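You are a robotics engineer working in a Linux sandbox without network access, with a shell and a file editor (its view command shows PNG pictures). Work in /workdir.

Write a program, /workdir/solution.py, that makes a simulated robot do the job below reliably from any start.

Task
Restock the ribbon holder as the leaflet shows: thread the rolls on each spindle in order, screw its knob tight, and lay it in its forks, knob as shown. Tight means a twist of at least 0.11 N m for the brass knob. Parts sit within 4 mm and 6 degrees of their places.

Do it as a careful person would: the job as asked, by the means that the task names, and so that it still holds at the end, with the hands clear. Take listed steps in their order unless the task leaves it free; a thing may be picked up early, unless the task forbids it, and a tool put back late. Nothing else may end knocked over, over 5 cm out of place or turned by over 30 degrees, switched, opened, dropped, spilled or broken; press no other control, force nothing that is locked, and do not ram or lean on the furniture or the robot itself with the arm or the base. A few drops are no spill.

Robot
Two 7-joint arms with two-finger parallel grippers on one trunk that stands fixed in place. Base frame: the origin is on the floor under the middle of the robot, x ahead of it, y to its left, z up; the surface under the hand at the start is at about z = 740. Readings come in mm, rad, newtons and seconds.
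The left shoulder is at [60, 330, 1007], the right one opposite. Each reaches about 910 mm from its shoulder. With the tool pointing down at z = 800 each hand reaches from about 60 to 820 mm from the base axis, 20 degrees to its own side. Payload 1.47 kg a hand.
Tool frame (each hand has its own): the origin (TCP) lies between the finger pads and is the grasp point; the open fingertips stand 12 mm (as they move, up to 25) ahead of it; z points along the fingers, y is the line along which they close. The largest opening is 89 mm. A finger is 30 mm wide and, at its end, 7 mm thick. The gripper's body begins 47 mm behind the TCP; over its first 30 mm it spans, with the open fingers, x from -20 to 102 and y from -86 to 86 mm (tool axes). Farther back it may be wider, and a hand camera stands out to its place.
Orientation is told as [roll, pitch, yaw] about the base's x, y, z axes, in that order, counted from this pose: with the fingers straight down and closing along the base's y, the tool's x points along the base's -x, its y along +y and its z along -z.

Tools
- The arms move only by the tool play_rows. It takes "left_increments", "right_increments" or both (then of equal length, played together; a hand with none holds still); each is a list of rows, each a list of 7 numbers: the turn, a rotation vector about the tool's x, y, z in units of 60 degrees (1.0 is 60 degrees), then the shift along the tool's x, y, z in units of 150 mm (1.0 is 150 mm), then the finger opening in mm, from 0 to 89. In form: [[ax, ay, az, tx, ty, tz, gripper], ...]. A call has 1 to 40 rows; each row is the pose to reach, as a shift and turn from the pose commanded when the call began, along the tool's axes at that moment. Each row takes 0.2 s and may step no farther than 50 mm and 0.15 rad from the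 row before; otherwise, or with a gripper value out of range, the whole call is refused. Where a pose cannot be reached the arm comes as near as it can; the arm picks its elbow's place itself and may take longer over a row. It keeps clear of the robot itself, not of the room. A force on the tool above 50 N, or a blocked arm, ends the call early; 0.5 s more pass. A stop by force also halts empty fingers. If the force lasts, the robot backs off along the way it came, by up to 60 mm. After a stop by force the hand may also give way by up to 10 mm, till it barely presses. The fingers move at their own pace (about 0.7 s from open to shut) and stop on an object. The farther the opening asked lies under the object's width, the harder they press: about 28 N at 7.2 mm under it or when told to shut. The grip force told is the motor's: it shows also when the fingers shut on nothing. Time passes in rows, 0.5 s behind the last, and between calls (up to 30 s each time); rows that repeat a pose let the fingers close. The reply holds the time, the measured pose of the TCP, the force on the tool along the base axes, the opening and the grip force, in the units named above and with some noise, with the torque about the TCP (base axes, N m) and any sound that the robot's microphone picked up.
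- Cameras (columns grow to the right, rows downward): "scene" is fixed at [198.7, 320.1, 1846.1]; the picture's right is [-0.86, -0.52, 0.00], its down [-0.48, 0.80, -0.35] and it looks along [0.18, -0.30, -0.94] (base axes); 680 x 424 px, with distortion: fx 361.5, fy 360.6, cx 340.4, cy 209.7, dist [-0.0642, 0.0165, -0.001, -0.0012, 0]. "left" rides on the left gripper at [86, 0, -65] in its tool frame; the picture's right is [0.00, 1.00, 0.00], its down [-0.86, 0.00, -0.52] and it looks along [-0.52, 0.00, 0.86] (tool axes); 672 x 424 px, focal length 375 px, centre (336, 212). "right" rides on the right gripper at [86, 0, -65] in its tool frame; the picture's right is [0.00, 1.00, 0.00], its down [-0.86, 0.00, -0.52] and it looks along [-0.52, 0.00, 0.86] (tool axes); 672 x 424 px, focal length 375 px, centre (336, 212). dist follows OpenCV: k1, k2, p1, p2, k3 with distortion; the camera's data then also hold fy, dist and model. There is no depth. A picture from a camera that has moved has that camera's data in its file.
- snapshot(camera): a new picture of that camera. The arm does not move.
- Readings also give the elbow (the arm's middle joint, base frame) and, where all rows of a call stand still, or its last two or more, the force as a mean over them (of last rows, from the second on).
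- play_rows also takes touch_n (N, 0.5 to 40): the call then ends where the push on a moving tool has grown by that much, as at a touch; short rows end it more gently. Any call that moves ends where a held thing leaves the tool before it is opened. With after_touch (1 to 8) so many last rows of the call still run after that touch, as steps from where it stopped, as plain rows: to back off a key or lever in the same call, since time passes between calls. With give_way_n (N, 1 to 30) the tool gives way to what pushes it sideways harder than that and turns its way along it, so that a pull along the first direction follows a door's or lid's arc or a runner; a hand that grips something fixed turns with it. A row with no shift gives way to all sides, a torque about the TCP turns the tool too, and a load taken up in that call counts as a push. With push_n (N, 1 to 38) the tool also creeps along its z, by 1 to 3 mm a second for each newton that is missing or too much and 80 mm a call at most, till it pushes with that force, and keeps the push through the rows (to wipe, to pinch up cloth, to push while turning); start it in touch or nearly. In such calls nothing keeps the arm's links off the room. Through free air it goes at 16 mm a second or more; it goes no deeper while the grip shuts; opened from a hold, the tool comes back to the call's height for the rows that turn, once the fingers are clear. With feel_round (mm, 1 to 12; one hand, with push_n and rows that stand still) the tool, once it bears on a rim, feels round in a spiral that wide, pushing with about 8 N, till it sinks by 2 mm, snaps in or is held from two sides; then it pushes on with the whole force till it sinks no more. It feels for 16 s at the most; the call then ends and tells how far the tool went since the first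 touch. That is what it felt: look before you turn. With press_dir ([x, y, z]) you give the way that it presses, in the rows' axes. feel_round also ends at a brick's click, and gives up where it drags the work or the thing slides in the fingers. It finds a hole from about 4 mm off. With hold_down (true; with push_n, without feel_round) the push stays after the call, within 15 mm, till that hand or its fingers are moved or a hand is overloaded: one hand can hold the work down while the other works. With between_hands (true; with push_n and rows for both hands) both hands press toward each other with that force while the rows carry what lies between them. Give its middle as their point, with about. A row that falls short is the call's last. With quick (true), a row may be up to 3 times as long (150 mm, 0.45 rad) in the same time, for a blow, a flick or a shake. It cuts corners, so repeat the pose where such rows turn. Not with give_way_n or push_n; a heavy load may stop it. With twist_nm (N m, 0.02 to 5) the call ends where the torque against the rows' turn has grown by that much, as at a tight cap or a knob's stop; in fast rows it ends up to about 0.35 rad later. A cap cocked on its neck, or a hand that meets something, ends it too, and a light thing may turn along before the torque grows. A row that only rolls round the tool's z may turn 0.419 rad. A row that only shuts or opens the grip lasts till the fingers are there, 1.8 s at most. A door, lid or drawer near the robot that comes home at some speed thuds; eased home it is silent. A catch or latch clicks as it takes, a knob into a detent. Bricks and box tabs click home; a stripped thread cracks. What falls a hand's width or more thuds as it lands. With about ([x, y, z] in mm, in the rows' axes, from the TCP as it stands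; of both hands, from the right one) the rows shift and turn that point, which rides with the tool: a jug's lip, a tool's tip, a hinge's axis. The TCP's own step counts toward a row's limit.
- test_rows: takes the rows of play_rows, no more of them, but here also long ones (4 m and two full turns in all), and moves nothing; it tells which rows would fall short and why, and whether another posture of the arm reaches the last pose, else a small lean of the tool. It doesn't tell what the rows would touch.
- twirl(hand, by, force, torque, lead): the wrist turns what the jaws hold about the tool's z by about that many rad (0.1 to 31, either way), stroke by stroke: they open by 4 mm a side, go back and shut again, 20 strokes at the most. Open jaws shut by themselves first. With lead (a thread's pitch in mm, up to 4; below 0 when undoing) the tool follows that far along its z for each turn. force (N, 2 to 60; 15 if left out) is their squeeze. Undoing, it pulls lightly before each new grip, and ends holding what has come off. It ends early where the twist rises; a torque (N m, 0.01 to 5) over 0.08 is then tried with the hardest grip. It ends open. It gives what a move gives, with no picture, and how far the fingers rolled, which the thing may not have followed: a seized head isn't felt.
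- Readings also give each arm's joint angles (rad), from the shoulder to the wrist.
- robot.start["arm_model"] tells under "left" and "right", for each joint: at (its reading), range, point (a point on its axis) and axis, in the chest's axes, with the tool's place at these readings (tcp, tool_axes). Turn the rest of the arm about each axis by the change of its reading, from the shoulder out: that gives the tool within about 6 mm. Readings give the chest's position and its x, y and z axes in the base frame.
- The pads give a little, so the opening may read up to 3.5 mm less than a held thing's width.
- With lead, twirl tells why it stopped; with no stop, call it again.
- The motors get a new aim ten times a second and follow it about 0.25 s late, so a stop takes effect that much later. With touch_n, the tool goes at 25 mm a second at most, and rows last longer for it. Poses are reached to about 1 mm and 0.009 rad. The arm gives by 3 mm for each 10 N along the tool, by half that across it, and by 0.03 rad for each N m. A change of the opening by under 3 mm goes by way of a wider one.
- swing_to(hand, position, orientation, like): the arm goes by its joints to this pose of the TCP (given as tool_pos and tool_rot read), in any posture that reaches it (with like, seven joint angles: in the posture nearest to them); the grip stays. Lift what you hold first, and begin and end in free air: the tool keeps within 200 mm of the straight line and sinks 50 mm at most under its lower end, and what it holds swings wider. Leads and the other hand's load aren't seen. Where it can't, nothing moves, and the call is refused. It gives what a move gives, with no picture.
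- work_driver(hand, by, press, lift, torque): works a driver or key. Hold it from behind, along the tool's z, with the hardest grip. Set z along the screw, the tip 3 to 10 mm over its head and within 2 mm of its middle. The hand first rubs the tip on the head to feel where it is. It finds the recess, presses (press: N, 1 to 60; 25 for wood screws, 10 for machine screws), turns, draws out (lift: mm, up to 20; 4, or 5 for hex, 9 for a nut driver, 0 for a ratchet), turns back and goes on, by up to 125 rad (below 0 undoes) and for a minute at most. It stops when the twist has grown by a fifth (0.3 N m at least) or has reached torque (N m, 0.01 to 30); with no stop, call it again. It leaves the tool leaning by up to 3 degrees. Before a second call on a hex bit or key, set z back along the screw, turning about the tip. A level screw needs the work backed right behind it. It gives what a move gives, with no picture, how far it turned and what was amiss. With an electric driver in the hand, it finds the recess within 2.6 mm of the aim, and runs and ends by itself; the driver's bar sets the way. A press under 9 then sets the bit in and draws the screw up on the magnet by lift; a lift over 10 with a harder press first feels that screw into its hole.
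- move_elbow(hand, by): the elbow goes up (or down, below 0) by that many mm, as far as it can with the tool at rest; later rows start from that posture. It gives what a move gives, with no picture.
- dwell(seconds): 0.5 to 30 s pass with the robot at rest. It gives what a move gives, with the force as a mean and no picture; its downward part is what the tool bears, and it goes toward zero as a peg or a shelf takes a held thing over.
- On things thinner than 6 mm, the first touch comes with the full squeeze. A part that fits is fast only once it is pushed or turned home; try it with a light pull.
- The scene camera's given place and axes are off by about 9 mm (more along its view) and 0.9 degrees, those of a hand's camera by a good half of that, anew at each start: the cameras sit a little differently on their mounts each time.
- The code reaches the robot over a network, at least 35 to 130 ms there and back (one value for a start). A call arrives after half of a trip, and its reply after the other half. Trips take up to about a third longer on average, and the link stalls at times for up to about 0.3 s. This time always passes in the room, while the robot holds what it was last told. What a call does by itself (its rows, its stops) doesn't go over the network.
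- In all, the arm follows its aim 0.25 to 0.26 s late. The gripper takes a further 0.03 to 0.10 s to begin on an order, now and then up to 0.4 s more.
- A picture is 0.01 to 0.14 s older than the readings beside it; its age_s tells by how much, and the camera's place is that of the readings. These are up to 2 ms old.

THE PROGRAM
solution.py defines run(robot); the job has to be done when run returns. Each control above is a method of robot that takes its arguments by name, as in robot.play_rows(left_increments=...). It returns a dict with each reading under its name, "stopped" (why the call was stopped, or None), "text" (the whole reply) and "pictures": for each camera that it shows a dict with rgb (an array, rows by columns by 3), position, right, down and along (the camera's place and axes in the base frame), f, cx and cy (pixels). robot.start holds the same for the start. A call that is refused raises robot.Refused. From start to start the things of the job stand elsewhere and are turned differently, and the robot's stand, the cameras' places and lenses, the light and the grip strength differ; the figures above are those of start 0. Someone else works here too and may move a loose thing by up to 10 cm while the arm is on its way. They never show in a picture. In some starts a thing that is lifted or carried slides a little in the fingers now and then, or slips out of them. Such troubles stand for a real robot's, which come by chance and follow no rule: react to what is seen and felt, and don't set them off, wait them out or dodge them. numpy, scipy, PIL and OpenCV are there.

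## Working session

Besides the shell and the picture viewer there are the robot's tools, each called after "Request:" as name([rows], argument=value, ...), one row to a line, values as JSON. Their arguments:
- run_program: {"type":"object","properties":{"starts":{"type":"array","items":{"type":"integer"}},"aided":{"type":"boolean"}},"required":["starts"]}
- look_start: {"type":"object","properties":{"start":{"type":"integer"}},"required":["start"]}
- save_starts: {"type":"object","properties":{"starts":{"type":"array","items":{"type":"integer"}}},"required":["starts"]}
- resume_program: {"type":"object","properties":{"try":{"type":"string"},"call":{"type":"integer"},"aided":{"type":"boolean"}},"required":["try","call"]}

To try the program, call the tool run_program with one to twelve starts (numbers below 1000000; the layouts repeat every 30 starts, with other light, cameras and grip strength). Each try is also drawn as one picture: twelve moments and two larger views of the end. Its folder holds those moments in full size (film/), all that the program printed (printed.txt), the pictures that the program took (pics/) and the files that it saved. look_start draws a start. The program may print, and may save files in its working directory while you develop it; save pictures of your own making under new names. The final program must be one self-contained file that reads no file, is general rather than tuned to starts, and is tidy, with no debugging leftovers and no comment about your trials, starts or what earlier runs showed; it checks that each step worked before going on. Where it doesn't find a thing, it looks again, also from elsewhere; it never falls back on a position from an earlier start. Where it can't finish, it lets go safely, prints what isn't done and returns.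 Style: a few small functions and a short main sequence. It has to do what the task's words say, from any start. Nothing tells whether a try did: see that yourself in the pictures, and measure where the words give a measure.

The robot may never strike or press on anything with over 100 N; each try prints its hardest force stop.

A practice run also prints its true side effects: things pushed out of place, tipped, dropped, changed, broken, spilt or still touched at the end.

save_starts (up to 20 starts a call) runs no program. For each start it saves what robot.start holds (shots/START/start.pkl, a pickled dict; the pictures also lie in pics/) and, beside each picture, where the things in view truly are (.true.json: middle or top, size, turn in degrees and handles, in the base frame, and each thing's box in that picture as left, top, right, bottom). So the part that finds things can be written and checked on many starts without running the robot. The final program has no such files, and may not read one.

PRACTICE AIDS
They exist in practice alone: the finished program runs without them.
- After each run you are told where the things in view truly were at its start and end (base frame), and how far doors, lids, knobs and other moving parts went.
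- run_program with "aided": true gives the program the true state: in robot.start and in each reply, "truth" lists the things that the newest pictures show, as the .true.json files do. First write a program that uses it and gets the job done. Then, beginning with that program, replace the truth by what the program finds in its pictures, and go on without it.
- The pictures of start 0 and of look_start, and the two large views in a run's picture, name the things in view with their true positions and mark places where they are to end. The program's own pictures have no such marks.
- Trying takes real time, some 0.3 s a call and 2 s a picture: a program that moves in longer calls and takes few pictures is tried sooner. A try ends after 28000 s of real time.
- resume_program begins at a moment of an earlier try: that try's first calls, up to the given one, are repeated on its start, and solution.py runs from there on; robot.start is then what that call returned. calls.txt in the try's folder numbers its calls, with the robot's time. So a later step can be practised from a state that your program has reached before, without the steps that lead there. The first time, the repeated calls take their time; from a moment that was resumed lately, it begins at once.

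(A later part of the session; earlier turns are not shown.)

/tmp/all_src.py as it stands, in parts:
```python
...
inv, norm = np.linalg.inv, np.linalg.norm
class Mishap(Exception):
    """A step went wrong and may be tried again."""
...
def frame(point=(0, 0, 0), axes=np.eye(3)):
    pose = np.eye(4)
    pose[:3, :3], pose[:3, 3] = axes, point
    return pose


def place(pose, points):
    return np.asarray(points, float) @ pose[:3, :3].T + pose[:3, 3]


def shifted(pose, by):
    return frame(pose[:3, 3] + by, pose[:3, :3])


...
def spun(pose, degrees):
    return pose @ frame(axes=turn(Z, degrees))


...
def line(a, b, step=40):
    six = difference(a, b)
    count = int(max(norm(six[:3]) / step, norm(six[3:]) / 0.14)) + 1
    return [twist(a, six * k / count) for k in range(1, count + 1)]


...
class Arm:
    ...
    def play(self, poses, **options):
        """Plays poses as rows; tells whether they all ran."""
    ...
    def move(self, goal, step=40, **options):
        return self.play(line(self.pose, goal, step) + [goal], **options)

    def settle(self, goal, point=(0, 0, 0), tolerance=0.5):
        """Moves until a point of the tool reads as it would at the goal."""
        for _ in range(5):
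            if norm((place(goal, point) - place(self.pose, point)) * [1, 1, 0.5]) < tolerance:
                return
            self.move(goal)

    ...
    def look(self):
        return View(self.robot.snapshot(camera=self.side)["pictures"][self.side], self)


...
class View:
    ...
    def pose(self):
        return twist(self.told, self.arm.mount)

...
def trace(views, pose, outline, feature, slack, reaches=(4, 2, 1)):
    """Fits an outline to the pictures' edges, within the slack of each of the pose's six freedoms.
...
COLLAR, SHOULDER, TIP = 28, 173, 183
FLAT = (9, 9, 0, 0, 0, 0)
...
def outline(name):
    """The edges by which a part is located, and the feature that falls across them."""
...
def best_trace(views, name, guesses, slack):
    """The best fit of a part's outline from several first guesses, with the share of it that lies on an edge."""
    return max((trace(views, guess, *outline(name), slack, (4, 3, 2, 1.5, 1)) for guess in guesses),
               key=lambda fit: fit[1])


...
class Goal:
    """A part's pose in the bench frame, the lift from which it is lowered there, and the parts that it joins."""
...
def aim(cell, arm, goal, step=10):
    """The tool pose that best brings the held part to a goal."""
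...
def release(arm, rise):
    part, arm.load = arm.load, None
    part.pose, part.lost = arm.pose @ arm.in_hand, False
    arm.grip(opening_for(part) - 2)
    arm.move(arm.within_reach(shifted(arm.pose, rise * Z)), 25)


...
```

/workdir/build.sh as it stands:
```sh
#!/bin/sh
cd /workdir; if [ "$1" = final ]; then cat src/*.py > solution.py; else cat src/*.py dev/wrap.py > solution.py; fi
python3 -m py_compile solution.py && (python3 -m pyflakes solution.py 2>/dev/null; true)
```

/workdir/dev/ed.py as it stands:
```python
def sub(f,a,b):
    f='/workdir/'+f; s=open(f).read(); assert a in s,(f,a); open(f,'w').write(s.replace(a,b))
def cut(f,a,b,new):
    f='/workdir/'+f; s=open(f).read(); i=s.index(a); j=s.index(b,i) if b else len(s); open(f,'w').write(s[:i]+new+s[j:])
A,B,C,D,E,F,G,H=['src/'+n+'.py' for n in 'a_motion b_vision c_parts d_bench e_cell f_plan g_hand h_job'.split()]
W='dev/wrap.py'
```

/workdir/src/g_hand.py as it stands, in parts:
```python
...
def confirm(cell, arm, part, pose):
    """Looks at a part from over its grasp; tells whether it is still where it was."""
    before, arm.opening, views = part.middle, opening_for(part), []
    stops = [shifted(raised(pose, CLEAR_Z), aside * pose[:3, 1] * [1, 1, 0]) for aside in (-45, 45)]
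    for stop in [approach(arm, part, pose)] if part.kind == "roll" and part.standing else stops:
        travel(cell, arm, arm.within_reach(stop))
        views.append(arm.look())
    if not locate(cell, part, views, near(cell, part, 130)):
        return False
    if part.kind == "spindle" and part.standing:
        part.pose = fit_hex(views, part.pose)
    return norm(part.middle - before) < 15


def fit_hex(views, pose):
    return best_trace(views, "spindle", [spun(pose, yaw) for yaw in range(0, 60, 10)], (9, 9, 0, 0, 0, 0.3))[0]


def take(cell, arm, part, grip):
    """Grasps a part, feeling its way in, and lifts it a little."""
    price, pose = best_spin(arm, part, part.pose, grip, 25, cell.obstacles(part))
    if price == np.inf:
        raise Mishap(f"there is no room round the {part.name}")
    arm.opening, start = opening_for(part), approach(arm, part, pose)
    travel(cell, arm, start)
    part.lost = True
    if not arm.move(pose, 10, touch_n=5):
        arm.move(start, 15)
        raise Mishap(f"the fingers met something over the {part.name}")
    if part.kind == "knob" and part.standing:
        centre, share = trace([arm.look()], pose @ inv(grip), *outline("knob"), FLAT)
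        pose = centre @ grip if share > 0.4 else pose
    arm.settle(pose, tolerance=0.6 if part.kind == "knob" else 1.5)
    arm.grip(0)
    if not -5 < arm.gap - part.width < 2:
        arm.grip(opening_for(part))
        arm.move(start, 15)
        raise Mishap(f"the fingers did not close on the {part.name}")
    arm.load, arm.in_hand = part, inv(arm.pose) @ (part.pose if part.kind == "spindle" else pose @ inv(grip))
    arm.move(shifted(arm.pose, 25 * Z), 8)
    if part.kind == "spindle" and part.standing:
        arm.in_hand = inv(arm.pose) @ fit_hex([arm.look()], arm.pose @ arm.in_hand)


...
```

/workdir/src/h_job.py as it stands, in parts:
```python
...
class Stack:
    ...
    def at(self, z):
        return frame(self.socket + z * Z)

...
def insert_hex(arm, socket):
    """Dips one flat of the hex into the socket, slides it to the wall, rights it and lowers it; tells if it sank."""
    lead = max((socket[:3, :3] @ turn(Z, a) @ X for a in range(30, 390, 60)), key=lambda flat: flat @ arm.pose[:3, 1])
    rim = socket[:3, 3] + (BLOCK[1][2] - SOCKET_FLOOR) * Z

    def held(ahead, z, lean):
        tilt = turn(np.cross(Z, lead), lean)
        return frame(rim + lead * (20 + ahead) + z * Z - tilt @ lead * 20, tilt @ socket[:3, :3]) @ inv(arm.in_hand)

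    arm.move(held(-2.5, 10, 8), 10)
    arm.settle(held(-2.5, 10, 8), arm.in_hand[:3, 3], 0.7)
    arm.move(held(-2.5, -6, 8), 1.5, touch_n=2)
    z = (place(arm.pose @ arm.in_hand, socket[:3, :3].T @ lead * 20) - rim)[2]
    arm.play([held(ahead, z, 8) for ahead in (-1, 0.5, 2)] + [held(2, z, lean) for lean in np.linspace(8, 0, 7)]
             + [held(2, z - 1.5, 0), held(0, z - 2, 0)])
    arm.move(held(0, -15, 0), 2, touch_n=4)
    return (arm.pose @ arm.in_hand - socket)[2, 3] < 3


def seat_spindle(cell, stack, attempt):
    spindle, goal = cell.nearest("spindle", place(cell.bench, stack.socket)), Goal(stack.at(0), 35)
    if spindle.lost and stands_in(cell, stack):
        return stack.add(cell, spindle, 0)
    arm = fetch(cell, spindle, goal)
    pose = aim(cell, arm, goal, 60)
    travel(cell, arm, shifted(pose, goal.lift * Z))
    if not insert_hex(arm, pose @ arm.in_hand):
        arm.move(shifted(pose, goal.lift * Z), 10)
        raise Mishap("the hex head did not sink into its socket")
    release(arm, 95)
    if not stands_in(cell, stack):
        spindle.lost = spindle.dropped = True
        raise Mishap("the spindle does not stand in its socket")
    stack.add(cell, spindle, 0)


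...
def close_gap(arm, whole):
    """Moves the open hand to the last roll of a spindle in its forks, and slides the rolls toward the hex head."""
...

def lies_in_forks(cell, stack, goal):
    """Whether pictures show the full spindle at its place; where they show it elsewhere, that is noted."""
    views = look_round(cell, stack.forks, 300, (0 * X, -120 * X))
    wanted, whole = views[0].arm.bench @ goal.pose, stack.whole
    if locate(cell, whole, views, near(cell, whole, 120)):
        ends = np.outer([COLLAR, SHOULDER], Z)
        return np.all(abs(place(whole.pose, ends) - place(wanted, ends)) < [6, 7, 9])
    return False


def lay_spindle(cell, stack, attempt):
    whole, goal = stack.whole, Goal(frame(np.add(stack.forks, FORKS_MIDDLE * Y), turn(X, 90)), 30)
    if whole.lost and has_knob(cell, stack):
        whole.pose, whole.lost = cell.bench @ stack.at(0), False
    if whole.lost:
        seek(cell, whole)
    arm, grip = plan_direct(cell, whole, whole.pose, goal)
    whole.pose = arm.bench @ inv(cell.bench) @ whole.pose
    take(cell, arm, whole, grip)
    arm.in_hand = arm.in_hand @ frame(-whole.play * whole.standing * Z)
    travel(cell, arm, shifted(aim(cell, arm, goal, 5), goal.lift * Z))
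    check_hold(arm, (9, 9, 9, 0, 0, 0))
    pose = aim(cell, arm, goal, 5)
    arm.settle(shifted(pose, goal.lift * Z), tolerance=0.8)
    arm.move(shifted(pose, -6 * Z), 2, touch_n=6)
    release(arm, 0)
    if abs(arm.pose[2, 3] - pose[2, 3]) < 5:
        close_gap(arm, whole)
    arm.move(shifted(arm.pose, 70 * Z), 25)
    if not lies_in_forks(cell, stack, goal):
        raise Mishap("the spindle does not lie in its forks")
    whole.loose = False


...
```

```bash
cd /workdir/dev && cat > /tmp/e1.py <<'E'
from ed import *
sub(G,'''    arm.move(shifted(arm.pose, 25 * Z), 8)
    if part.kind == "spindle" and part.standing:
        arm.in_hand = inv(arm.pose) @ fit_hex([arm.look()], arm.pose @ arm.in_hand)
''','''    if part.kind == "spindle" and part.standing:
        head, share = trace([arm.look()], part.pose, *outline("spindle"), FLAT)
        arm.in_hand = inv(arm.pose) @ (head if share > 0.4 else part.pose)
    arm.move(shifted(arm.pose, 25 * Z), 8)
''')
sub(G,'''        part.pose = fit_hex(views, part.pose)
    return norm(part.middle - before) < 15


def fit_hex(views, pose):
    return best_trace(views, "spindle", [spun(pose, yaw) for yaw in range(0, 60, 10)], (9, 9, 0, 0, 0, 0.3))[0]
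''','''        guesses = [spun(part.pose, yaw) for yaw in range(0, 60, 10)]
        part.pose = best_trace(views, "spindle", guesses, (9, 9, 0, 0, 0, 0.3))[0]
    return norm(part.middle - before) < 15
''')
sub(H,'''    """Dips one flat of the hex into the socket, slides it to the wall, rights it and lowers it; tells if it sank."""
''','''    """Feels for the socket's rim, dips one flat of the hex in, slides it to the wall, rights it and lowers it;
    tells whether it sank."""
''')
sub(H,'''    arm.move(held(-2.5, 10, 8), 10)
''','''    arm.move(shifted(arm.pose, 12 * lead))
    arm.move(held(12, -4, 0), 2.5, touch_n=2)
    arm.in_hand = arm.in_hand @ frame((rim - place(arm.pose, arm.in_hand[:3, 3])) * Z)
    arm.play(line(arm.pose, held(12, 10, 0)) + line(held(12, 10, 0), held(-2.5, 10, 8), 10))
''')
sub(H,"Goal(stack.at(0), 35)","Goal(stack.at(0), 42)")
sub(H,'''        ends = np.outer([COLLAR, SHOULDER], Z)
        return np.all(abs(place(whole.pose, ends) - place(wanted, ends)) < [6, 7, 9])
''','''        ends = np.outer([COLLAR, SHOULDER], Z)
        off = place(whole.pose, ends) - place(wanted, ends)
        return np.all((off > [-7, -8, -22]) & (off < [7, 8, 9]))
''')
sub(H,'''def lies_in_forks''','''def lower_into_forks(arm, pose, lift):
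    """Lowers the held spindle until it is borne; tells whether that is at the bottom of the forks."""
    for along in 0, 3, -3:
        hover = shifted(pose, lift * Z + along * (pose @ arm.in_hand)[:3, 2])
        arm.move(hover)
        arm.settle(hover, tolerance=0.8)
        arm.move(shifted(hover, -(lift + 6) * Z), 2, touch_n=6)
        if abs(arm.pose[2, 3] - pose[2, 3]) < 5:
            return True
    arm.move(hover)
    return False


def lies_in_forks''')
cut(H,'''    pose = aim(cell, arm, goal, 5)
    arm.settle(shifted''','''    arm.move(shifted(arm.pose, 70''','''    if not lower_into_forks(arm, aim(cell, arm, goal, 5), goal.lift):
        raise Mishap("the spindle does not sink into its forks")
    release(arm, 0)
    close_gap(arm, whole)
''')
E
python3 /tmp/e1.py 2>&1 || PYTHONPATH=. python3 /tmp/e1.py; cd .. && ./build.sh && grep -n "def insert_hex" -A 24 src/h_job.py; grep -h "best_trace\|twirl\|screw_knob 0" runs/019_start72/log.txt | cut -c1-260
```

```text
Traceback (most recent call last):
  File "/tmp/e1.py", line 1, in <module>
    from ed import *
ModuleNotFoundError: No module named 'ed'
51:def insert_hex(arm, socket):
52-    """Feels for the socket's rim, dips one flat of the hex in, slides it to the wall, rights it and lowers it;
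53-    tells whether it sank."""
54-    lead = max((socket[:3, :3] @ turn(Z, a) @ X for a in range(30, 390, 60)), key=lambda flat: flat @ arm.pose[:3, 1])
55-    rim = socket[:3, 3] + (BLOCK[1][2] - SOCKET_FLOOR) * Z
56-
57-    def held(ahead, z, lean):
58-        tilt = turn(np.cross(Z, lead), lean)
59-        return frame(rim + lead * (20 + ahead) + z * Z - tilt @ lead * 20, tilt @ socket[:3, :3]) @ inv(arm.in_hand)
60-
61-    arm.move(shifted(arm.pose, 12 * lead))
62-    arm.move(held(12, -4, 0), 2.5, touch_n=2)
63-    arm.in_hand = arm.in_hand @ frame((rim - place(arm.pose, arm.in_hand[:3, 3])) * Z)
64-    arm.play(line(arm.pose, held(12, 10, 0)) + line(held(12, 10, 0), held(-2.5, 10, 8), 10))
65-    arm.settle(held(-2.5, 10, 8), arm.in_hand[:3, 3], 0.7)
66-    arm.move(held(-2.5, -6, 8), 1.5, touch_n=2)
67-    z = (place(arm.pose @ arm.in_hand, socket[:3, :3].T @ lead * 20) - rim)[2]
68-    arm.play([held(ahead, z, 8) for ahead in (-1, 0.5, 2)] + [held(2, z, lean) for lean in np.linspace(8, 0, 7)]
69-             + [held(2, z - 1.5, 0), held(0, z - 2, 0)])
70-    arm.move(held(0, -15, 0), 2, touch_n=4)
71-    return (arm.pose @ arm.in_hand - socket)[2, 3] < 3
72-
73-
74-def seat_spindle(cell, stack, attempt):
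75-    spindle, goal = cell.nearest("spindle", place(cell.bench, stack.socket)), Goal(stack.at(0), 42)
    best_trace spindle [ 0.4  0.3  0.   0.   0.  24.5] 0.71 at [370.6 100.2 740. ]
    best_trace spindle [ 5.  -4.8  0.   0.   0.  -4.4] 0.35 at [377.   97.5 765. ]
    best_trace spindle [ 0.2 -0.2  0.   0.   0.  18.9] 0.69 at [365.5 189.4 740. ]
    best_trace spindle [-0.5  0.5  0.  -0.   0.   1.6] 0.79 at [365.5 190.1 765.5]
    best_trace spindle [-0.3  0.3  0.   0.   0.  26.5] 0.75 at [367.9 190.8 740. ]
    best_trace spindle [-0.3  0.7  0.  -0.  -0.   0.8] 0.77 at [368.7 191.6 766.2]
    best_trace spindle [ 0.6  0.3  0.   0.   0.  15.6] 0.70 at [688.  293.4 740. ]
    best_trace spindle [-0.3 -1.   0.  -0.   0.   0.9] 0.71 at [687.9 292.2 765.2]
    best_trace spindle [-0.1  0.5  0.   0.   0.  56.6] 0.75 at [365.2  48.5 740. ]
    best_trace spindle [-0.3  0.1  0.  -0.  -0.   1.2] 0.77 at [365.7  48.8 764.8]
    best_trace red [-1.8 -0.1 -1.3 -0.   0.  -0. ] 0.99 at [469.9 175.9 934.9]
    best_trace orange [-0.7 -0.3 -0.5  0.   0.   0. ] 0.98 at [469.8 174.4 936.2]
    best_trace yellow [ 0.4 -0.6 -0.3 -0.  -0.  -0. ] 0.96 at [468.8 174.1 936.3]
    best_trace green [ 0.   0.2 -1.2  0.   0.  -0. ] 0.98 at [470.  174.9 937.3]
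    best_trace blue [-0.4 -0.7 -2.2  0.  -0.  -0. ] 0.98 at [468.  175.1 934.5]
    best_trace purple [ 0.1  0.2 -1.3 -0.   0.  -0. ] 0.98 at [469.4 173.2 934.6]
    best_trace white [-0.1 -1.2 -0.2  0.  -0.   0. ] 0.89 at [468.9 175.9 936.4]
    best_trace knob [ 0.2  1.   0.  -0.   0.  -0. ] 0.59 at [470.5 174.4 978.5]
303 t640 l screw_knob 0 [470.2, 174.7, 961.4] F [0.2, -0.8, 0.1] gap 47.6 q [0.4, -0.1, 0.0, 2.2, -0.0, 1.1, -2.8] ez 1301  fingers rolled: 18.326 strokes: 7
304 t700 l screw_knob 0 [469.6, 174.8, 959.9] F [0.6, 0.2, -0.5] gap 46.8 q [0.3, -0.1, 0.1, 2.2, -0.0, 1.1, -2.6] ez 1302  fingers rolled: 15.533 strokes: 6
305 t734 l screw_knob 0 [469.7, 173.6, 960.2] F [0.5, -0.3, 0.6] gap 47.6 q [0.2, -0.1, 0.2, 2.2, 0.0, 1.1, 0.7] ez 1301 the twist at the wrist rose to the torque asked for fingers rolled: 3.752 strokes: 4
    best_trace assembly [ 3.8 -0.6 -0.9 -0.  -0.  -0. ] 0.88 at [579.7 220.9 823. ]
    best_trace pink [-0.   0.2 -0.2  0.   0.   0. ] 1.00 at [469.2  63.3 937.2]
    best_trace teal [ 0.2  0.8 -1.2 -0.   0.  -0. ] 0.91 at [470.5  65.1 935.8]
    best_trace black [-0.8 -0.2 -1.9  0.  -0.  -0. ] 0.97 at [470.5  64.2 935.9]
    best_trace gold [-0.8 -0.6 -1.1 -0.   0.   0. ] 1.00 at [467.6  64.6 935.1]
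    best_trace brown [ 0.1  0.4 -1.3  0.   0.  -0. ] 0.99 at [469.2  64.4 935.5]
    best_trace knob [ 0.5 -0.2  0.   0.  -0.  -0. ] 0.62 at [471.2  64.8 977.9]
430 t1037 l screw_knob 0 [469.6, 65.0, 962.2] F [0.3, 0.2, 0.1] gap 47.8 q [0.1, 0.1, 0.5, 2.0, -0.1, 1.1, -2.7] ez 1297  fingers rolled: 17.802 strokes: 7
431 t1097 l screw_knob 0 [469.7, 63.1, 959.3] F [-0.6, 0.1, 0.2] gap 47.8 q [0.2, 0.1, 0.4, 2.0, -0.0, 1.1, -2.7] ez 1295  fingers rolled: 15.708 strokes: 6
432 t1131 l screw_knob 0 [469.8, 63.6, 957.6] F [0.1, -0.2, -0.5] gap 47.2 q [0.3, 0.1, 0.3, 2.0, -0.0, 1.1, 0.3] ez 1297 the twist at the wrist rose to the torque asked for fingers rolled: 4.206 strokes: 4
    best_trace assembly [ 3.3  0.4 -0.2  0.  -0.   0. ] 0.65 at [661.2 219.6 864.6]
```

Request:
run_program(starts=[60,61,62,63,65,66,67,74,76,77,78,79], aided=true)

```text
start 60: the program ran to its end; ended at 1046 s after 391 calls; force stops 0; side effects: none; picture: runs/020_start60/film.png
truly, at the start (base frame, mm): silver spindle middle [421.0, 174.0, 831.0], turned -72.0 degrees; narrow ribbon roll middle [409.0, 483.0, 750.0], turned -150.0 degrees; narrow ribbon roll middle [562.0, 467.0, 750.0], turned 133.0 degrees; narrow ribbon roll middle [349.0, 281.0, 750.0], turned -5.0 degrees; narrow ribbon roll middle [654.0, 210.0, 750.0], turned 17.0 degrees; narrow ribbon roll middle [313.0, 397.0, 750.0], turned 120.0 degrees; narrow ribbon roll middle [513.0, 248.0, 750.0], turned 142.0 degrees; narrow ribbon roll middle [442.0, 337.0, 750.0], turned -155.0 degrees; silver spindle middle [317.0, 51.0, 831.0], turned -171.0 degrees; wide ribbon roll middle [437.0, -389.0, 754.0], turned -125.0 degrees; wide ribbon roll middle [376.0, -279.0, 754.0], turned 11.0 degrees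; wide ribbon roll middle [654.0, -141.0, 754.0], turned -142.0 degrees; wide ribbon roll middle [673.0, -291.0, 754.0], turned -149.0 degrees; wide ribbon roll middle [386.0, -164.0, 754.0], turned 8.0 degrees; brass knob middle [463.0, -140.0, 756.0], turned 121.0 degrees; brass knob middle [499.0, -291.0, 756.0], turned 2.0 degrees
truly, at the end (base frame, mm): silver spindle middle [529.0, 29.0, 798.0], turned 0.0 degrees; narrow ribbon roll middle [529.0, 82.0, 796.0], turned 180.0 degrees; narrow ribbon roll middle [529.0, 63.0, 796.0], turned 0.0 degrees; narrow ribbon roll middle [530.0, 41.0, 796.0], turned 0.0 degrees; narrow ribbon roll middle [530.0, 21.0, 796.0], turned 0.0 degrees; narrow ribbon roll middle [529.0, 2.0, 796.0], turned -180.0 degrees; narrow ribbon roll middle [530.0, -18.0, 796.0], turned 180.0 degrees; narrow ribbon roll middle [529.0, -38.0, 796.0], turned 180.0 degrees; silver spindle middle [610.0, 30.0, 838.0], turned -180.0 degrees; wide ribbon roll middle [610.0, 79.0, 836.0], turned -180.0 degrees; wide ribbon roll middle [610.0, 51.0, 836.0], turned 0.0 degrees; wide ribbon roll middle [610.0, 22.0, 836.0], turned -180.0 degrees; wide ribbon roll middle [610.0, -6.0, 836.0], turned 0.0 degrees; wide ribbon roll middle [610.0, -34.0, 836.0], turned 2.0 degrees; brass knob middle [529.0, -68.0, 798.0], turned 180.0 degrees; brass knob middle [611.0, -68.0, 838.0], turned 1.0 degrees
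end 391 1046.4

start 61: the program ran to its end; ended at 1119 s after 396 calls; force stops 0; side effects: none; picture: runs/020_start61/film.png
truly, at the start (base frame, mm): silver spindle middle [528.0, -222.0, 831.0], turned 88.0 degrees; narrow ribbon roll middle [433.0, 311.0, 750.0], turned 118.0 degrees; narrow ribbon roll middle [536.0, 208.0, 750.0], turned -15.0 degrees; narrow ribbon roll middle [682.0, 199.0, 750.0], turned -27.0 degrees; narrow ribbon roll middle [432.0, 195.0, 750.0], turned 91.0 degrees; narrow ribbon roll middle [680.0, 318.0, 750.0], turned 56.0 degrees; narrow ribbon roll middle [406.0, 111.0, 750.0], turned 86.0 degrees; narrow ribbon roll middle [580.0, 304.0, 750.0], turned 176.0 degrees; silver spindle middle [488.0, -149.0, 831.0], turned 20.0 degrees; wide ribbon roll middle [495.0, -328.0, 754.0], turned 42.0 degrees; wide ribbon roll middle [647.0, -174.0, 754.0], turned 62.0 degrees; wide ribbon roll middle [403.0, -221.0, 754.0], turned 132.0 degrees; wide ribbon roll middle [361.0, -41.0, 754.0], turned 3.0 degrees; wide ribbon roll middle [664.0, -333.0, 754.0], turned -36.0 degrees; brass knob middle [338.0, 166.0, 756.0], turned 48.0 degrees; brass knob middle [422.0, -133.0, 756.0], turned 39.0 degrees
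truly, at the end (base frame, mm): silver spindle middle [659.0, 28.0, 838.0], turned 0.0 degrees; narrow ribbon roll middle [579.0, 82.0, 796.0], turned 1.0 degrees; narrow ribbon roll middle [580.0, 62.0, 796.0], turned 0.0 degrees; narrow ribbon roll middle [580.0, 41.0, 796.0], turned 0.0 degrees; narrow ribbon roll middle [580.0, 22.0, 796.0], turned -180.0 degrees; narrow ribbon roll middle [580.0, 2.0, 796.0], turned 0.0 degrees; narrow ribbon roll middle [581.0, -18.0, 796.0], turned -180.0 degrees; narrow ribbon roll middle [581.0, -43.0, 796.0], turned -180.0 degrees; silver spindle middle [580.0, 28.0, 798.0], turned 0.0 degrees; wide ribbon roll middle [659.0, 78.0, 836.0], turned 0.0 degrees; wide ribbon roll middle [659.0, 50.0, 836.0], turned 0.0 degrees; wide ribbon roll middle [659.0, 20.0, 836.0], turned 0.0 degrees; wide ribbon roll middle [659.0, -8.0, 836.0], turned 0.0 degrees; wide ribbon roll middle [659.0, -36.0, 836.0], turned 180.0 degrees; brass knob middle [581.0, -69.0, 798.0], turned 0.0 degrees; brass knob middle [659.0, -69.0, 838.0], turned 0.0 degrees
[278 t740] thread_roll: the fingers did not close on the teal
end 396 1119.2

start 62: the program ran to its end; ended at 1053 s after 405 calls; force stops 0; side effects: none; picture: runs/020_start62/film.png
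truly, at the start (base frame, mm): silver spindle middle [679.0, 425.0, 831.0], turned 24.0 degrees; narrow ribbon roll middle [577.0, 355.0, 750.0], turned -41.0 degrees; narrow ribbon roll middle [693.0, 513.0, 750.0], turned 121.0 degrees; narrow ribbon roll middle [538.0, 487.0, 750.0], turned 6.0 degrees; narrow ribbon roll middle [433.0, 269.0, 750.0], turned -94.0 degrees; narrow ribbon roll middle [545.0, 585.0, 750.0], turned -58.0 degrees; narrow ribbon roll middle [448.0, 582.0, 750.0], turned -112.0 degrees; narrow ribbon roll middle [411.0, 356.0, 750.0], turned 70.0 degrees; silver spindle middle [420.0, 176.0, 831.0], turned 143.0 degrees; wide ribbon roll middle [485.0, -61.0, 754.0], turned 123.0 degrees; wide ribbon roll middle [569.0, -61.0, 754.0], turned -90.0 degrees; wide ribbon roll middle [677.0, -74.0, 754.0], turned 69.0 degrees; wide ribbon roll middle [547.0, -291.0, 754.0], turned 125.0 degrees; wide ribbon roll middle [441.0, -184.0, 754.0], turned 50.0 degrees; brass knob middle [676.0, 304.0, 756.0], turned 66.0 degrees; brass knob middle [401.0, -50.0, 756.0], turned 155.0 degrees
truly, at the end (base frame, mm): silver spindle middle [711.0, 127.0, 838.0], turned 0.0 degrees; narrow ribbon roll middle [631.0, 182.0, 796.0], turned 180.0 degrees; narrow ribbon roll middle [631.0, 162.0, 796.0], turned 0.0 degrees; narrow ribbon roll middle [631.0, 140.0, 796.0], turned 180.0 degrees; narrow ribbon roll middle [631.0, 121.0, 796.0], turned 0.0 degrees; narrow ribbon roll middle [631.0, 101.0, 796.0], turned 180.0 degrees; narrow ribbon roll middle [631.0, 82.0, 796.0], turned 180.0 degrees; narrow ribbon roll middle [631.0, 62.0, 796.0], turned 0.0 degrees; silver spindle middle [631.0, 128.0, 798.0], turned 180.0 degrees; wide ribbon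 roll middle [711.0, 177.0, 836.0], turned 0.0 degrees; wide ribbon roll middle [711.0, 149.0, 836.0], turned 180.0 degrees; wide ribbon roll middle [710.0, 120.0, 836.0], turned -1.0 degrees; wide ribbon roll middle [710.0, 92.0, 836.0], turned -1.0 degrees; wide ribbon roll middle [711.0, 64.0, 836.0], turned -1.0 degrees; brass knob middle [631.0, 31.0, 798.0], turned 0.0 degrees; brass knob middle [710.0, 30.0, 838.0], turned 0.0 degrees
[264 t663] thread_roll: the fingers met something over the black
end 405 1053.0

start 63: the program ran to its end; ended at 1102 s after 419 calls; force stops 0; side effects: none; picture: runs/020_start63/film.png
truly, at the start (base frame, mm): silver spindle middle [801.0, -91.0, 831.0], turned 124.0 degrees; narrow ribbon roll middle [475.0, 154.0, 750.0], turned -78.0 degrees; narrow ribbon roll middle [492.0, 336.0, 750.0], turned -84.0 degrees; narrow ribbon roll middle [598.0, 321.0, 750.0], turned 102.0 degrees; narrow ribbon roll middle [480.0, 245.0, 750.0], turned -103.0 degrees; narrow ribbon roll middle [701.0, 338.0, 750.0], turned 60.0 degrees; narrow ribbon roll middle [649.0, 224.0, 750.0], turned -75.0 degrees; narrow ribbon roll middle [735.0, 439.0, 750.0], turned -84.0 degrees; silver spindle middle [439.0, -226.0, 831.0], turned -82.0 degrees; wide ribbon roll middle [665.0, -322.0, 754.0], turned -150.0 degrees; wide ribbon roll middle [476.0, -27.0, 754.0], turned 39.0 degrees; wide ribbon roll middle [524.0, -373.0, 754.0], turned -81.0 degrees; wide ribbon roll middle [537.0, -236.0, 754.0], turned 5.0 degrees; wide ribbon roll middle [734.0, -210.0, 754.0], turned 146.0 degrees; brass knob middle [588.0, 480.0, 756.0], turned -16.0 degrees; brass knob middle [577.0, -119.0, 756.0], turned -174.0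 degrees
truly, at the end (base frame, mm): silver spindle middle [681.0, 78.0, 798.0], turned -180.0 degrees; narrow ribbon roll middle [681.0, 131.0, 796.0], turned 180.0 degrees; narrow ribbon roll middle [681.0, 112.0, 796.0], turned 180.0 degrees; narrow ribbon roll middle [681.0, 90.0, 796.0], turned 0.0 degrees; narrow ribbon roll middle [681.0, 70.0, 796.0], turned 2.0 degrees; narrow ribbon roll middle [681.0, 51.0, 796.0], turned 0.0 degrees; narrow ribbon roll middle [681.0, 31.0, 796.0], turned 1.0 degrees; narrow ribbon roll middle [681.0, 11.0, 796.0], turned 180.0 degrees; silver spindle middle [760.0, 78.0, 838.0], turned 0.0 degrees; wide ribbon roll middle [760.0, 128.0, 836.0], turned -180.0 degrees; wide ribbon roll middle [760.0, 100.0, 836.0], turned 0.0 degrees; wide ribbon roll middle [760.0, 72.0, 836.0], turned -180.0 degrees; wide ribbon roll middle [760.0, 44.0, 836.0], turned 0.0 degrees; wide ribbon roll middle [761.0, 12.0, 836.0], turned 0.0 degrees; brass knob middle [761.0, -19.0, 838.0], turned 180.0 degrees; brass knob middle [681.0, -20.0, 798.0], turned 180.0 degrees
end 419 1102.4

start 65: the program ran to its end; ended at 994 s after 345 calls; force stops 0; side effects: none; picture: runs/020_start65/film.png
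truly, at the start (base frame, mm): silver spindle middle [505.0, 93.0, 831.0], turned -170.0 degrees; narrow ribbon roll middle [385.0, 14.0, 750.0], turned 73.0 degrees; narrow ribbon roll middle [391.0, 343.0, 750.0], turned 106.0 degrees; narrow ribbon roll middle [536.0, 274.0, 750.0], turned 128.0 degrees; narrow ribbon roll middle [508.0, 175.0, 750.0], turned -37.0 degrees; narrow ribbon roll middle [372.0, 218.0, 750.0], turned -147.0 degrees; narrow ribbon roll middle [367.0, 105.0, 750.0], turned 16.0 degrees; narrow ribbon roll middle [666.0, 277.0, 750.0], turned 180.0 degrees; silver spindle middle [377.0, -117.0, 831.0], turned 88.0 degrees; wide ribbon roll middle [414.0, -360.0, 754.0], turned 176.0 degrees; wide ribbon roll middle [461.0, -204.0, 754.0], turned -113.0 degrees; wide ribbon roll middle [673.0, -368.0, 754.0], turned -29.0 degrees; wide ribbon roll middle [625.0, -249.0, 754.0], turned 173.0 degrees; wide ribbon roll middle [513.0, -362.0, 754.0], turned 43.0 degrees; brass knob middle [642.0, 205.0, 756.0], turned -2.0 degrees; brass knob middle [529.0, -104.0, 756.0], turned 59.0 degrees
truly, at the end (base frame, mm): silver spindle middle [581.0, -24.0, 798.0], turned 180.0 degrees; narrow ribbon roll middle [581.0, 30.0, 796.0], turned -180.0 degrees; narrow ribbon roll middle [581.0, 11.0, 796.0], turned 0.0 degrees; narrow ribbon roll middle [581.0, -11.0, 796.0], turned 0.0 degrees; narrow ribbon roll middle [581.0, -31.0, 796.0], turned 0.0 degrees; narrow ribbon roll middle [581.0, -51.0, 796.0], turned 180.0 degrees; narrow ribbon roll middle [581.0, -70.0, 796.0], turned 0.0 degrees; narrow ribbon roll middle [581.0, -90.0, 796.0], turned 180.0 degrees; silver spindle middle [659.0, -23.0, 838.0], turned 1.0 degrees; wide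 ribbon roll middle [659.0, 27.0, 836.0], turned -5.0 degrees; wide ribbon roll middle [659.0, -1.0, 836.0], turned 0.0 degrees; wide ribbon roll middle [659.0, -30.0, 836.0], turned -177.0 degrees; wide ribbon roll middle [659.0, -58.0, 836.0], turned 0.0 degrees; wide ribbon roll middle [659.0, -86.0, 836.0], turned 0.0 degrees; brass knob middle [581.0, -121.0, 798.0], turned 0.0 degrees; brass knob middle [659.0, -120.0, 838.0], turned 180.0 degrees
end 345 994.2

start 66: the program ran to its end; ended at 1096 s after 389 calls; force stops 0; side effects: none; picture: runs/020_start66/film.png
truly, at the start (base frame, mm): silver spindle middle [671.0, 153.0, 831.0], turned 5.0 degrees; narrow ribbon roll middle [434.0, 354.0, 750.0], turned -143.0 degrees; narrow ribbon roll middle [420.0, 504.0, 750.0], turned 72.0 degrees; narrow ribbon roll middle [523.0, 258.0, 750.0], turned -83.0 degrees; narrow ribbon roll middle [511.0, 523.0, 750.0], turned 20.0 degrees; narrow ribbon roll middle [619.0, 274.0, 750.0], turned -94.0 degrees; narrow ribbon roll middle [304.0, 343.0, 750.0], turned -157.0 degrees; narrow ribbon roll middle [524.0, 372.0, 750.0], turned 60.0 degrees; silver spindle middle [363.0, 4.0, 831.0], turned -35.0 degrees; wide ribbon roll middle [374.0, -263.0, 754.0], turned -127.0 degrees; wide ribbon roll middle [338.0, -101.0, 754.0], turned 60.0 degrees; wide ribbon roll middle [499.0, -242.0, 754.0], turned 22.0 degrees; wide ribbon roll middle [427.0, -124.0, 754.0], turned -94.0 degrees; wide ribbon roll middle [528.0, -147.0, 754.0], turned 85.0 degrees; brass knob middle [343.0, 73.0, 756.0], turned 60.0 degrees; brass knob middle [340.0, -184.0, 756.0], turned -7.0 degrees
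truly, at the end (base frame, mm): silver spindle middle [611.0, 80.0, 838.0], turned 180.0 degrees; narrow ribbon roll middle [531.0, 130.0, 796.0], turned 0.0 degrees; narrow ribbon roll middle [531.0, 111.0, 796.0], turned 0.0 degrees; narrow ribbon roll middle [531.0, 89.0, 796.0], turned 180.0 degrees; narrow ribbon roll middle [531.0, 69.0, 796.0], turned 0.0 degrees; narrow ribbon roll middle [531.0, 50.0, 796.0], turned -180.0 degrees; narrow ribbon roll middle [531.0, 30.0, 796.0], turned -180.0 degrees; narrow ribbon roll middle [531.0, 11.0, 796.0], turned 0.0 degrees; silver spindle middle [531.0, 76.0, 798.0], turned 0.0 degrees; wide ribbon roll middle [612.0, 130.0, 836.0], turned 180.0 degrees; wide ribbon roll middle [611.0, 102.0, 836.0], turned 0.0 degrees; wide ribbon roll middle [611.0, 71.0, 836.0], turned 1.0 degrees; wide ribbon roll middle [611.0, 44.0, 836.0], turned -180.0 degrees; wide ribbon roll middle [611.0, 16.0, 836.0], turned 0.0 degrees; brass knob middle [531.0, -21.0, 798.0], turned -180.0 degrees; brass knob middle [611.0, -17.0, 838.0], turned 180.0 degrees
[84 t191] thread_roll: the fingers did not close on the red
[363 t1042] lay_spindle: the spindle does not sink into its forks
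end 389 1095.8

start 67: the program ran to its end; ended at 274 s after 145 calls; force stops 0; side effects: none; picture: runs/020_start67/film.png
truly, at the start (base frame, mm): silver spindle middle [443.0, 359.0, 831.0], turned -22.0 degrees; narrow ribbon roll middle [639.0, 476.0, 750.0], turned -6.0 degrees; narrow ribbon roll middle [606.0, 365.0, 750.0], turned -176.0 degrees; narrow ribbon roll middle [724.0, 223.0, 750.0], turned 38.0 degrees; narrow ribbon roll middle [618.0, 207.0, 750.0], turned -19.0 degrees; narrow ribbon roll middle [855.0, 256.0, 750.0], turned -140.0 degrees; narrow ribbon roll middle [475.0, 200.0, 750.0], turned -97.0 degrees; narrow ribbon roll middle [713.0, 353.0, 750.0], turned -6.0 degrees; silver spindle middle [566.0, 281.0, 831.0], turned 108.0 degrees; wide ribbon roll middle [666.0, -379.0, 754.0], turned -117.0 degrees; wide ribbon roll middle [515.0, -191.0, 754.0], turned 46.0 degrees; wide ribbon roll middle [700.0, -276.0, 754.0], turned 112.0 degrees; wide ribbon roll middle [505.0, -318.0, 754.0], turned -149.0 degrees; wide ribbon roll middle [630.0, -135.0, 754.0], turned 2.0 degrees; brass knob middle [481.0, 424.0, 756.0], turned -110.0 degrees; brass knob middle [441.0, -61.0, 756.0], turned 21.0 degrees
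truly, at the end (base frame, mm): silver spindle middle [443.0, 359.0, 831.0], turned -22.0 degrees; narrow ribbon roll middle [639.0, 476.0, 750.0], turned -6.0 degrees; narrow ribbon roll middle [606.0, 365.0, 750.0], turned -176.0 degrees; narrow ribbon roll middle [724.0, 223.0, 750.0], turned 38.0 degrees; narrow ribbon roll middle [618.0, 207.0, 750.0], turned -19.0 degrees; narrow ribbon roll middle [855.0, 256.0, 750.0], turned -140.0 degrees; narrow ribbon roll middle [475.0, 200.0, 750.0], turned -97.0 degrees; narrow ribbon roll middle [713.0, 353.0, 750.0], turned -6.0 degrees; silver spindle middle [464.0, 74.0, 831.0], turned 79.0 degrees; wide ribbon roll middle [666.0, -379.0, 754.0], turned -117.0 degrees; wide ribbon roll middle [515.0, -191.0, 754.0], turned 46.0 degrees; wide ribbon roll middle [700.0, -276.0, 754.0], turned 112.0 degrees; wide ribbon roll middle [505.0, -318.0, 754.0], turned -149.0 degrees; wide ribbon roll middle [630.0, -135.0, 754.0], turned 2.0 degrees; brass knob middle [481.0, 424.0, 756.0], turned -110.0 degrees; brass knob middle [441.0, -61.0, 756.0], turned 21.0 degrees
[43 t107] seat_spindle: the hex head did not sink into its socket
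[70 t148] seat_spindle: the hex head did not sink into its socket
[93 t186] seat_spindle: the hex head did not sink into its socket
[117 t226] seat_spindle: the hex head did not sink into its socket
[139 t264] seat_spindle: the hex head did not sink into its socket
[139 t264] Stopped: seat_spindle failed again and again. Not in place: red, orange, yellow, green, blue, purple, white, pink, teal, black, gold, brown, knob, knob, spindle, spindle
end 145 273.7

start 74: the program ran to its end; ended at 1034 s after 374 calls; force stops 0; side effects: none; picture: runs/020_start74/film.png
truly, at the start (base frame, mm): silver spindle middle [619.0, -21.0, 831.0], turned 5.0 degrees; narrow ribbon roll middle [626.0, 406.0, 750.0], turned 110.0 degrees; narrow ribbon roll middle [735.0, 428.0, 750.0], turned 99.0 degrees; narrow ribbon roll middle [542.0, 352.0, 750.0], turned -177.0 degrees; narrow ribbon roll middle [658.0, 261.0, 750.0], turned 153.0 degrees; narrow ribbon roll middle [536.0, 630.0, 750.0], turned 151.0 degrees; narrow ribbon roll middle [493.0, 101.0, 750.0], turned 51.0 degrees; narrow ribbon roll middle [526.0, 472.0, 750.0], turned -119.0 degrees; silver spindle middle [622.0, -223.0, 831.0], turned -22.0 degrees; wide ribbon roll middle [752.0, -254.0, 754.0], turned -21.0 degrees; wide ribbon roll middle [482.0, 12.0, 754.0], turned 165.0 degrees; wide ribbon roll middle [743.0, -88.0, 754.0], turned 164.0 degrees; wide ribbon roll middle [508.0, -112.0, 754.0], turned 36.0 degrees; wide ribbon roll middle [613.0, -119.0, 754.0], turned -120.0 degrees; brass knob middle [457.0, 372.0, 756.0], turned -126.0 degrees; brass knob middle [438.0, 196.0, 756.0], turned 57.0 degrees
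truly, at the end (base frame, mm): silver spindle middle [681.0, 128.0, 798.0], turned 0.0 degrees; narrow ribbon roll middle [680.0, 181.0, 796.0], turned 0.0 degrees; narrow ribbon roll middle [680.0, 162.0, 796.0], turned 0.0 degrees; narrow ribbon roll middle [681.0, 141.0, 796.0], turned 180.0 degrees; narrow ribbon roll middle [681.0, 121.0, 796.0], turned -180.0 degrees; narrow ribbon roll middle [681.0, 102.0, 796.0], turned -180.0 degrees; narrow ribbon roll middle [681.0, 82.0, 796.0], turned 0.0 degrees; narrow ribbon roll middle [681.0, 62.0, 796.0], turned -180.0 degrees; silver spindle middle [761.0, 129.0, 838.0], turned 0.0 degrees; wide ribbon roll middle [761.0, 179.0, 836.0], turned 0.0 degrees; wide ribbon roll middle [761.0, 151.0, 836.0], turned 180.0 degrees; wide ribbon roll middle [761.0, 121.0, 836.0], turned 180.0 degrees; wide ribbon roll middle [761.0, 93.0, 836.0], turned 0.0 degrees; wide ribbon roll middle [761.0, 65.0, 836.0], turned 180.0 degrees; brass knob middle [761.0, 32.0, 838.0], turned 180.0 degrees; brass knob middle [681.0, 31.0, 798.0], turned 0.0 degrees
end 374 1033.7

start 76: the program ran to its end; ended at 1065 s after 381 calls; force stops 0; side effects: none; picture: runs/020_start76/film.png
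truly, at the start (base frame, mm): silver spindle middle [480.0, -229.0, 831.0], turned -145.0 degrees; narrow ribbon roll middle [555.0, 211.0, 750.0], turned -58.0 degrees; narrow ribbon roll middle [613.0, 317.0, 750.0], turned 76.0 degrees; narrow ribbon roll middle [709.0, 343.0, 750.0], turned -142.0 degrees; narrow ribbon roll middle [429.0, 261.0, 750.0], turned 22.0 degrees; narrow ribbon roll middle [565.0, 448.0, 750.0], turned -114.0 degrees; narrow ribbon roll middle [336.0, 164.0, 750.0], turned -150.0 degrees; narrow ribbon roll middle [448.0, 383.0, 750.0], turned 7.0 degrees; silver spindle middle [407.0, -242.0, 831.0], turned -7.0 degrees; wide ribbon roll middle [429.0, -364.0, 754.0], turned -7.0 degrees; wide ribbon roll middle [376.0, 58.0, 754.0], turned 27.0 degrees; wide ribbon roll middle [573.0, -213.0, 754.0], turned 93.0 degrees; wide ribbon roll middle [399.0, -36.0, 754.0], turned -12.0 degrees; wide ribbon roll middle [538.0, -88.0, 754.0], turned -9.0 degrees; brass knob middle [410.0, 533.0, 756.0], turned 167.0 degrees; brass knob middle [361.0, -116.0, 756.0], turned -98.0 degrees
truly, at the end (base frame, mm): silver spindle middle [580.0, 78.0, 798.0], turned 180.0 degrees; narrow ribbon roll middle [580.0, 131.0, 796.0], turned 0.0 degrees; narrow ribbon roll middle [581.0, 112.0, 796.0], turned 0.0 degrees; narrow ribbon roll middle [581.0, 90.0, 796.0], turned -180.0 degrees; narrow ribbon roll middle [580.0, 70.0, 796.0], turned 0.0 degrees; narrow ribbon roll middle [581.0, 50.0, 796.0], turned 180.0 degrees; narrow ribbon roll middle [580.0, 30.0, 796.0], turned 180.0 degrees; narrow ribbon roll middle [581.0, 11.0, 796.0], turned 0.0 degrees; silver spindle middle [661.0, 77.0, 838.0], turned 0.0 degrees; wide ribbon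 roll middle [661.0, 126.0, 836.0], turned -180.0 degrees; wide ribbon roll middle [661.0, 99.0, 836.0], turned 0.0 degrees; wide ribbon roll middle [661.0, 69.0, 836.0], turned -180.0 degrees; wide ribbon roll middle [661.0, 41.0, 836.0], turned 0.0 degrees; wide ribbon roll middle [661.0, 13.0, 836.0], turned 0.0 degrees; brass knob middle [661.0, -20.0, 838.0], turned -180.0 degrees; brass knob middle [580.0, -20.0, 798.0], turned 0.0 degrees
[280 t738] thread_roll: the black slipped out of the fingers
end 381 1065.1

start 77: the program ran to its end; ended at 993 s after 345 calls; force stops 0; side effects: none; picture: runs/020_start77/film.png
truly, at the start (base frame, mm): silver spindle middle [490.0, -103.0, 831.0], turned 111.0 degrees; narrow ribbon roll middle [698.0, 235.0, 750.0], turned 150.0 degrees; narrow ribbon roll middle [451.0, 281.0, 750.0], turned 48.0 degrees; narrow ribbon roll middle [373.0, 399.0, 750.0], turned 85.0 degrees; narrow ribbon roll middle [459.0, 370.0, 750.0], turned 56.0 degrees; narrow ribbon roll middle [599.0, 437.0, 750.0], turned -18.0 degrees; narrow ribbon roll middle [479.0, 564.0, 750.0], turned 91.0 degrees; narrow ribbon roll middle [358.0, 526.0, 750.0], turned 18.0 degrees; silver spindle middle [397.0, 168.0, 831.0], turned 67.0 degrees; wide ribbon roll middle [370.0, -290.0, 754.0], turned 9.0 degrees; wide ribbon roll middle [344.0, 54.0, 754.0], turned 151.0 degrees; wide ribbon roll middle [701.0, -162.0, 754.0], turned -173.0 degrees; wide ribbon roll middle [612.0, -225.0, 754.0], turned 84.0 degrees; wide ribbon roll middle [366.0, -110.0, 754.0], turned 141.0 degrees; brass knob middle [367.0, -29.0, 756.0], turned 91.0 degrees; brass knob middle [552.0, 198.0, 756.0], turned 156.0 degrees
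truly, at the end (base frame, mm): silver spindle middle [660.0, 78.0, 838.0], turned 0.0 degrees; narrow ribbon roll middle [580.0, 132.0, 796.0], turned -180.0 degrees; narrow ribbon roll middle [580.0, 112.0, 796.0], turned 0.0 degrees; narrow ribbon roll middle [580.0, 89.0, 796.0], turned 0.0 degrees; narrow ribbon roll middle [580.0, 70.0, 796.0], turned 0.0 degrees; narrow ribbon roll middle [580.0, 50.0, 796.0], turned 179.0 degrees; narrow ribbon roll middle [580.0, 31.0, 796.0], turned 0.0 degrees; narrow ribbon roll middle [579.0, 11.0, 796.0], turned 0.0 degrees; silver spindle middle [580.0, 78.0, 798.0], turned 0.0 degrees; wide ribbon roll middle [660.0, 128.0, 836.0], turned 0.0 degrees; wide ribbon roll middle [660.0, 100.0, 836.0], turned 0.0 degrees; wide ribbon roll middle [660.0, 70.0, 836.0], turned -172.0 degrees; wide ribbon roll middle [660.0, 42.0, 836.0], turned 0.0 degrees; wide ribbon roll middle [660.0, 14.0, 836.0], turned 0.0 degrees; brass knob middle [660.0, -19.0, 838.0], turned 0.0 degrees; brass knob middle [579.0, -19.0, 798.0], turned 180.0 degrees
end 345 993.4

start 78: the program ran to its end; ended at 1058 s after 395 calls; force stops 0; side effects: none; picture: runs/020_start78/film.png
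truly, at the start (base frame, mm): silver spindle middle [657.0, 244.0, 831.0], turned 88.0 degrees; narrow ribbon roll middle [460.0, 521.0, 750.0], turned 27.0 degrees; narrow ribbon roll middle [519.0, 269.0, 750.0], turned -40.0 degrees; narrow ribbon roll middle [616.0, 373.0, 750.0], turned -180.0 degrees; narrow ribbon roll middle [732.0, 210.0, 750.0], turned -38.0 degrees; narrow ribbon roll middle [719.0, 368.0, 750.0], turned 15.0 degrees; narrow ribbon roll middle [488.0, 420.0, 750.0], turned 155.0 degrees; narrow ribbon roll middle [424.0, -34.0, 750.0], turned 102.0 degrees; silver spindle middle [410.0, -174.0, 831.0], turned -68.0 degrees; wide ribbon roll middle [511.0, -226.0, 754.0], turned 44.0 degrees; wide ribbon roll middle [602.0, -448.0, 754.0], turned 104.0 degrees; wide ribbon roll middle [619.0, -179.0, 754.0], turned -170.0 degrees; wide ribbon roll middle [492.0, -131.0, 754.0], turned -10.0 degrees; wide ribbon roll middle [564.0, -316.0, 754.0], turned 91.0 degrees; brass knob middle [579.0, 186.0, 756.0], turned -16.0 degrees; brass knob middle [723.0, -147.0, 756.0], turned -29.0 degrees
truly, at the end (base frame, mm): silver spindle middle [631.0, 27.0, 798.0], turned 0.0 degrees; narrow ribbon roll middle [631.0, 81.0, 796.0], turned 0.0 degrees; narrow ribbon roll middle [631.0, 61.0, 796.0], turned 1.0 degrees; narrow ribbon roll middle [631.0, 41.0, 796.0], turned -180.0 degrees; narrow ribbon roll middle [631.0, 21.0, 796.0], turned 0.0 degrees; narrow ribbon roll middle [631.0, 2.0, 796.0], turned 0.0 degrees; narrow ribbon roll middle [631.0, -18.0, 796.0], turned 0.0 degrees; narrow ribbon roll middle [631.0, -38.0, 796.0], turned -179.0 degrees; silver spindle middle [709.0, 26.0, 838.0], turned 0.0 degrees; wide ribbon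 roll middle [709.0, 75.0, 836.0], turned 0.0 degrees; wide ribbon roll middle [709.0, 47.0, 836.0], turned -180.0 degrees; wide ribbon roll middle [709.0, 18.0, 836.0], turned 180.0 degrees; wide ribbon roll middle [709.0, -10.0, 836.0], turned 0.0 degrees; wide ribbon roll middle [708.0, -39.0, 836.0], turned 0.0 degrees; brass knob middle [631.0, -70.0, 798.0], turned 0.0 degrees; brass knob middle [709.0, -71.0, 838.0], turned 0.0 degrees
[72 t161] seat_spindle: the hex head did not sink into its socket
[363 t990] screw_knob: the knob did not come tight
end 395 1058.4

start 79: the program ran to its end; ended at 974 s after 336 calls; force stops 0; side effects: none; picture: runs/020_start79/film.png
truly, at the start (base frame, mm): silver spindle middle [453.0, 58.0, 831.0], turned 75.0 degrees; narrow ribbon roll middle [487.0, 191.0, 750.0], turned -104.0 degrees; narrow ribbon roll middle [437.0, 418.0, 750.0], turned -59.0 degrees; narrow ribbon roll middle [587.0, 359.0, 750.0], turned 73.0 degrees; narrow ribbon roll middle [447.0, 308.0, 750.0], turned 117.0 degrees; narrow ribbon roll middle [588.0, 188.0, 750.0], turned -17.0 degrees; narrow ribbon roll middle [573.0, 99.0, 750.0], turned -104.0 degrees; narrow ribbon roll middle [714.0, 179.0, 750.0], turned -29.0 degrees; silver spindle middle [439.0, -244.0, 831.0], turned 47.0 degrees; wide ribbon roll middle [678.0, -274.0, 754.0], turned -47.0 degrees; wide ribbon roll middle [429.0, -40.0, 754.0], turned 115.0 degrees; wide ribbon roll middle [443.0, -140.0, 754.0], turned 139.0 degrees; wide ribbon roll middle [554.0, -357.0, 754.0], turned -5.0 degrees; wide ribbon roll middle [694.0, -408.0, 754.0], turned 158.0 degrees; brass knob middle [409.0, 214.0, 756.0], turned 58.0 degrees; brass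 knob middle [529.0, -268.0, 756.0], turned 94.0 degrees
truly, at the end (base frame, mm): silver spindle middle [631.0, -22.0, 798.0], turned -180.0 degrees; narrow ribbon roll middle [631.0, 31.0, 796.0], turned 180.0 degrees; narrow ribbon roll middle [631.0, 12.0, 796.0], turned 180.0 degrees; narrow ribbon roll middle [631.0, -9.0, 796.0], turned 0.0 degrees; narrow ribbon roll middle [631.0, -28.0, 796.0], turned -179.0 degrees; narrow ribbon roll middle [631.0, -48.0, 796.0], turned 0.0 degrees; narrow ribbon roll middle [631.0, -68.0, 796.0], turned 0.0 degrees; narrow ribbon roll middle [631.0, -88.0, 796.0], turned 0.0 degrees; silver spindle middle [710.0, -24.0, 838.0], turned 1.0 degrees; wide ribbon roll middle [711.0, 26.0, 836.0], turned -180.0 degrees; wide ribbon roll middle [710.0, -2.0, 836.0], turned 0.0 degrees; wide ribbon roll middle [710.0, -32.0, 836.0], turned 0.0 degrees; wide ribbon roll middle [711.0, -60.0, 836.0], turned 180.0 degrees; wide ribbon roll middle [711.0, -88.0, 836.0], turned 0.0 degrees; brass knob middle [631.0, -119.0, 798.0], turned 0.0 degrees; brass knob middle [711.0, -121.0, 838.0], turned 1.0 degrees
end 336 973.6
```

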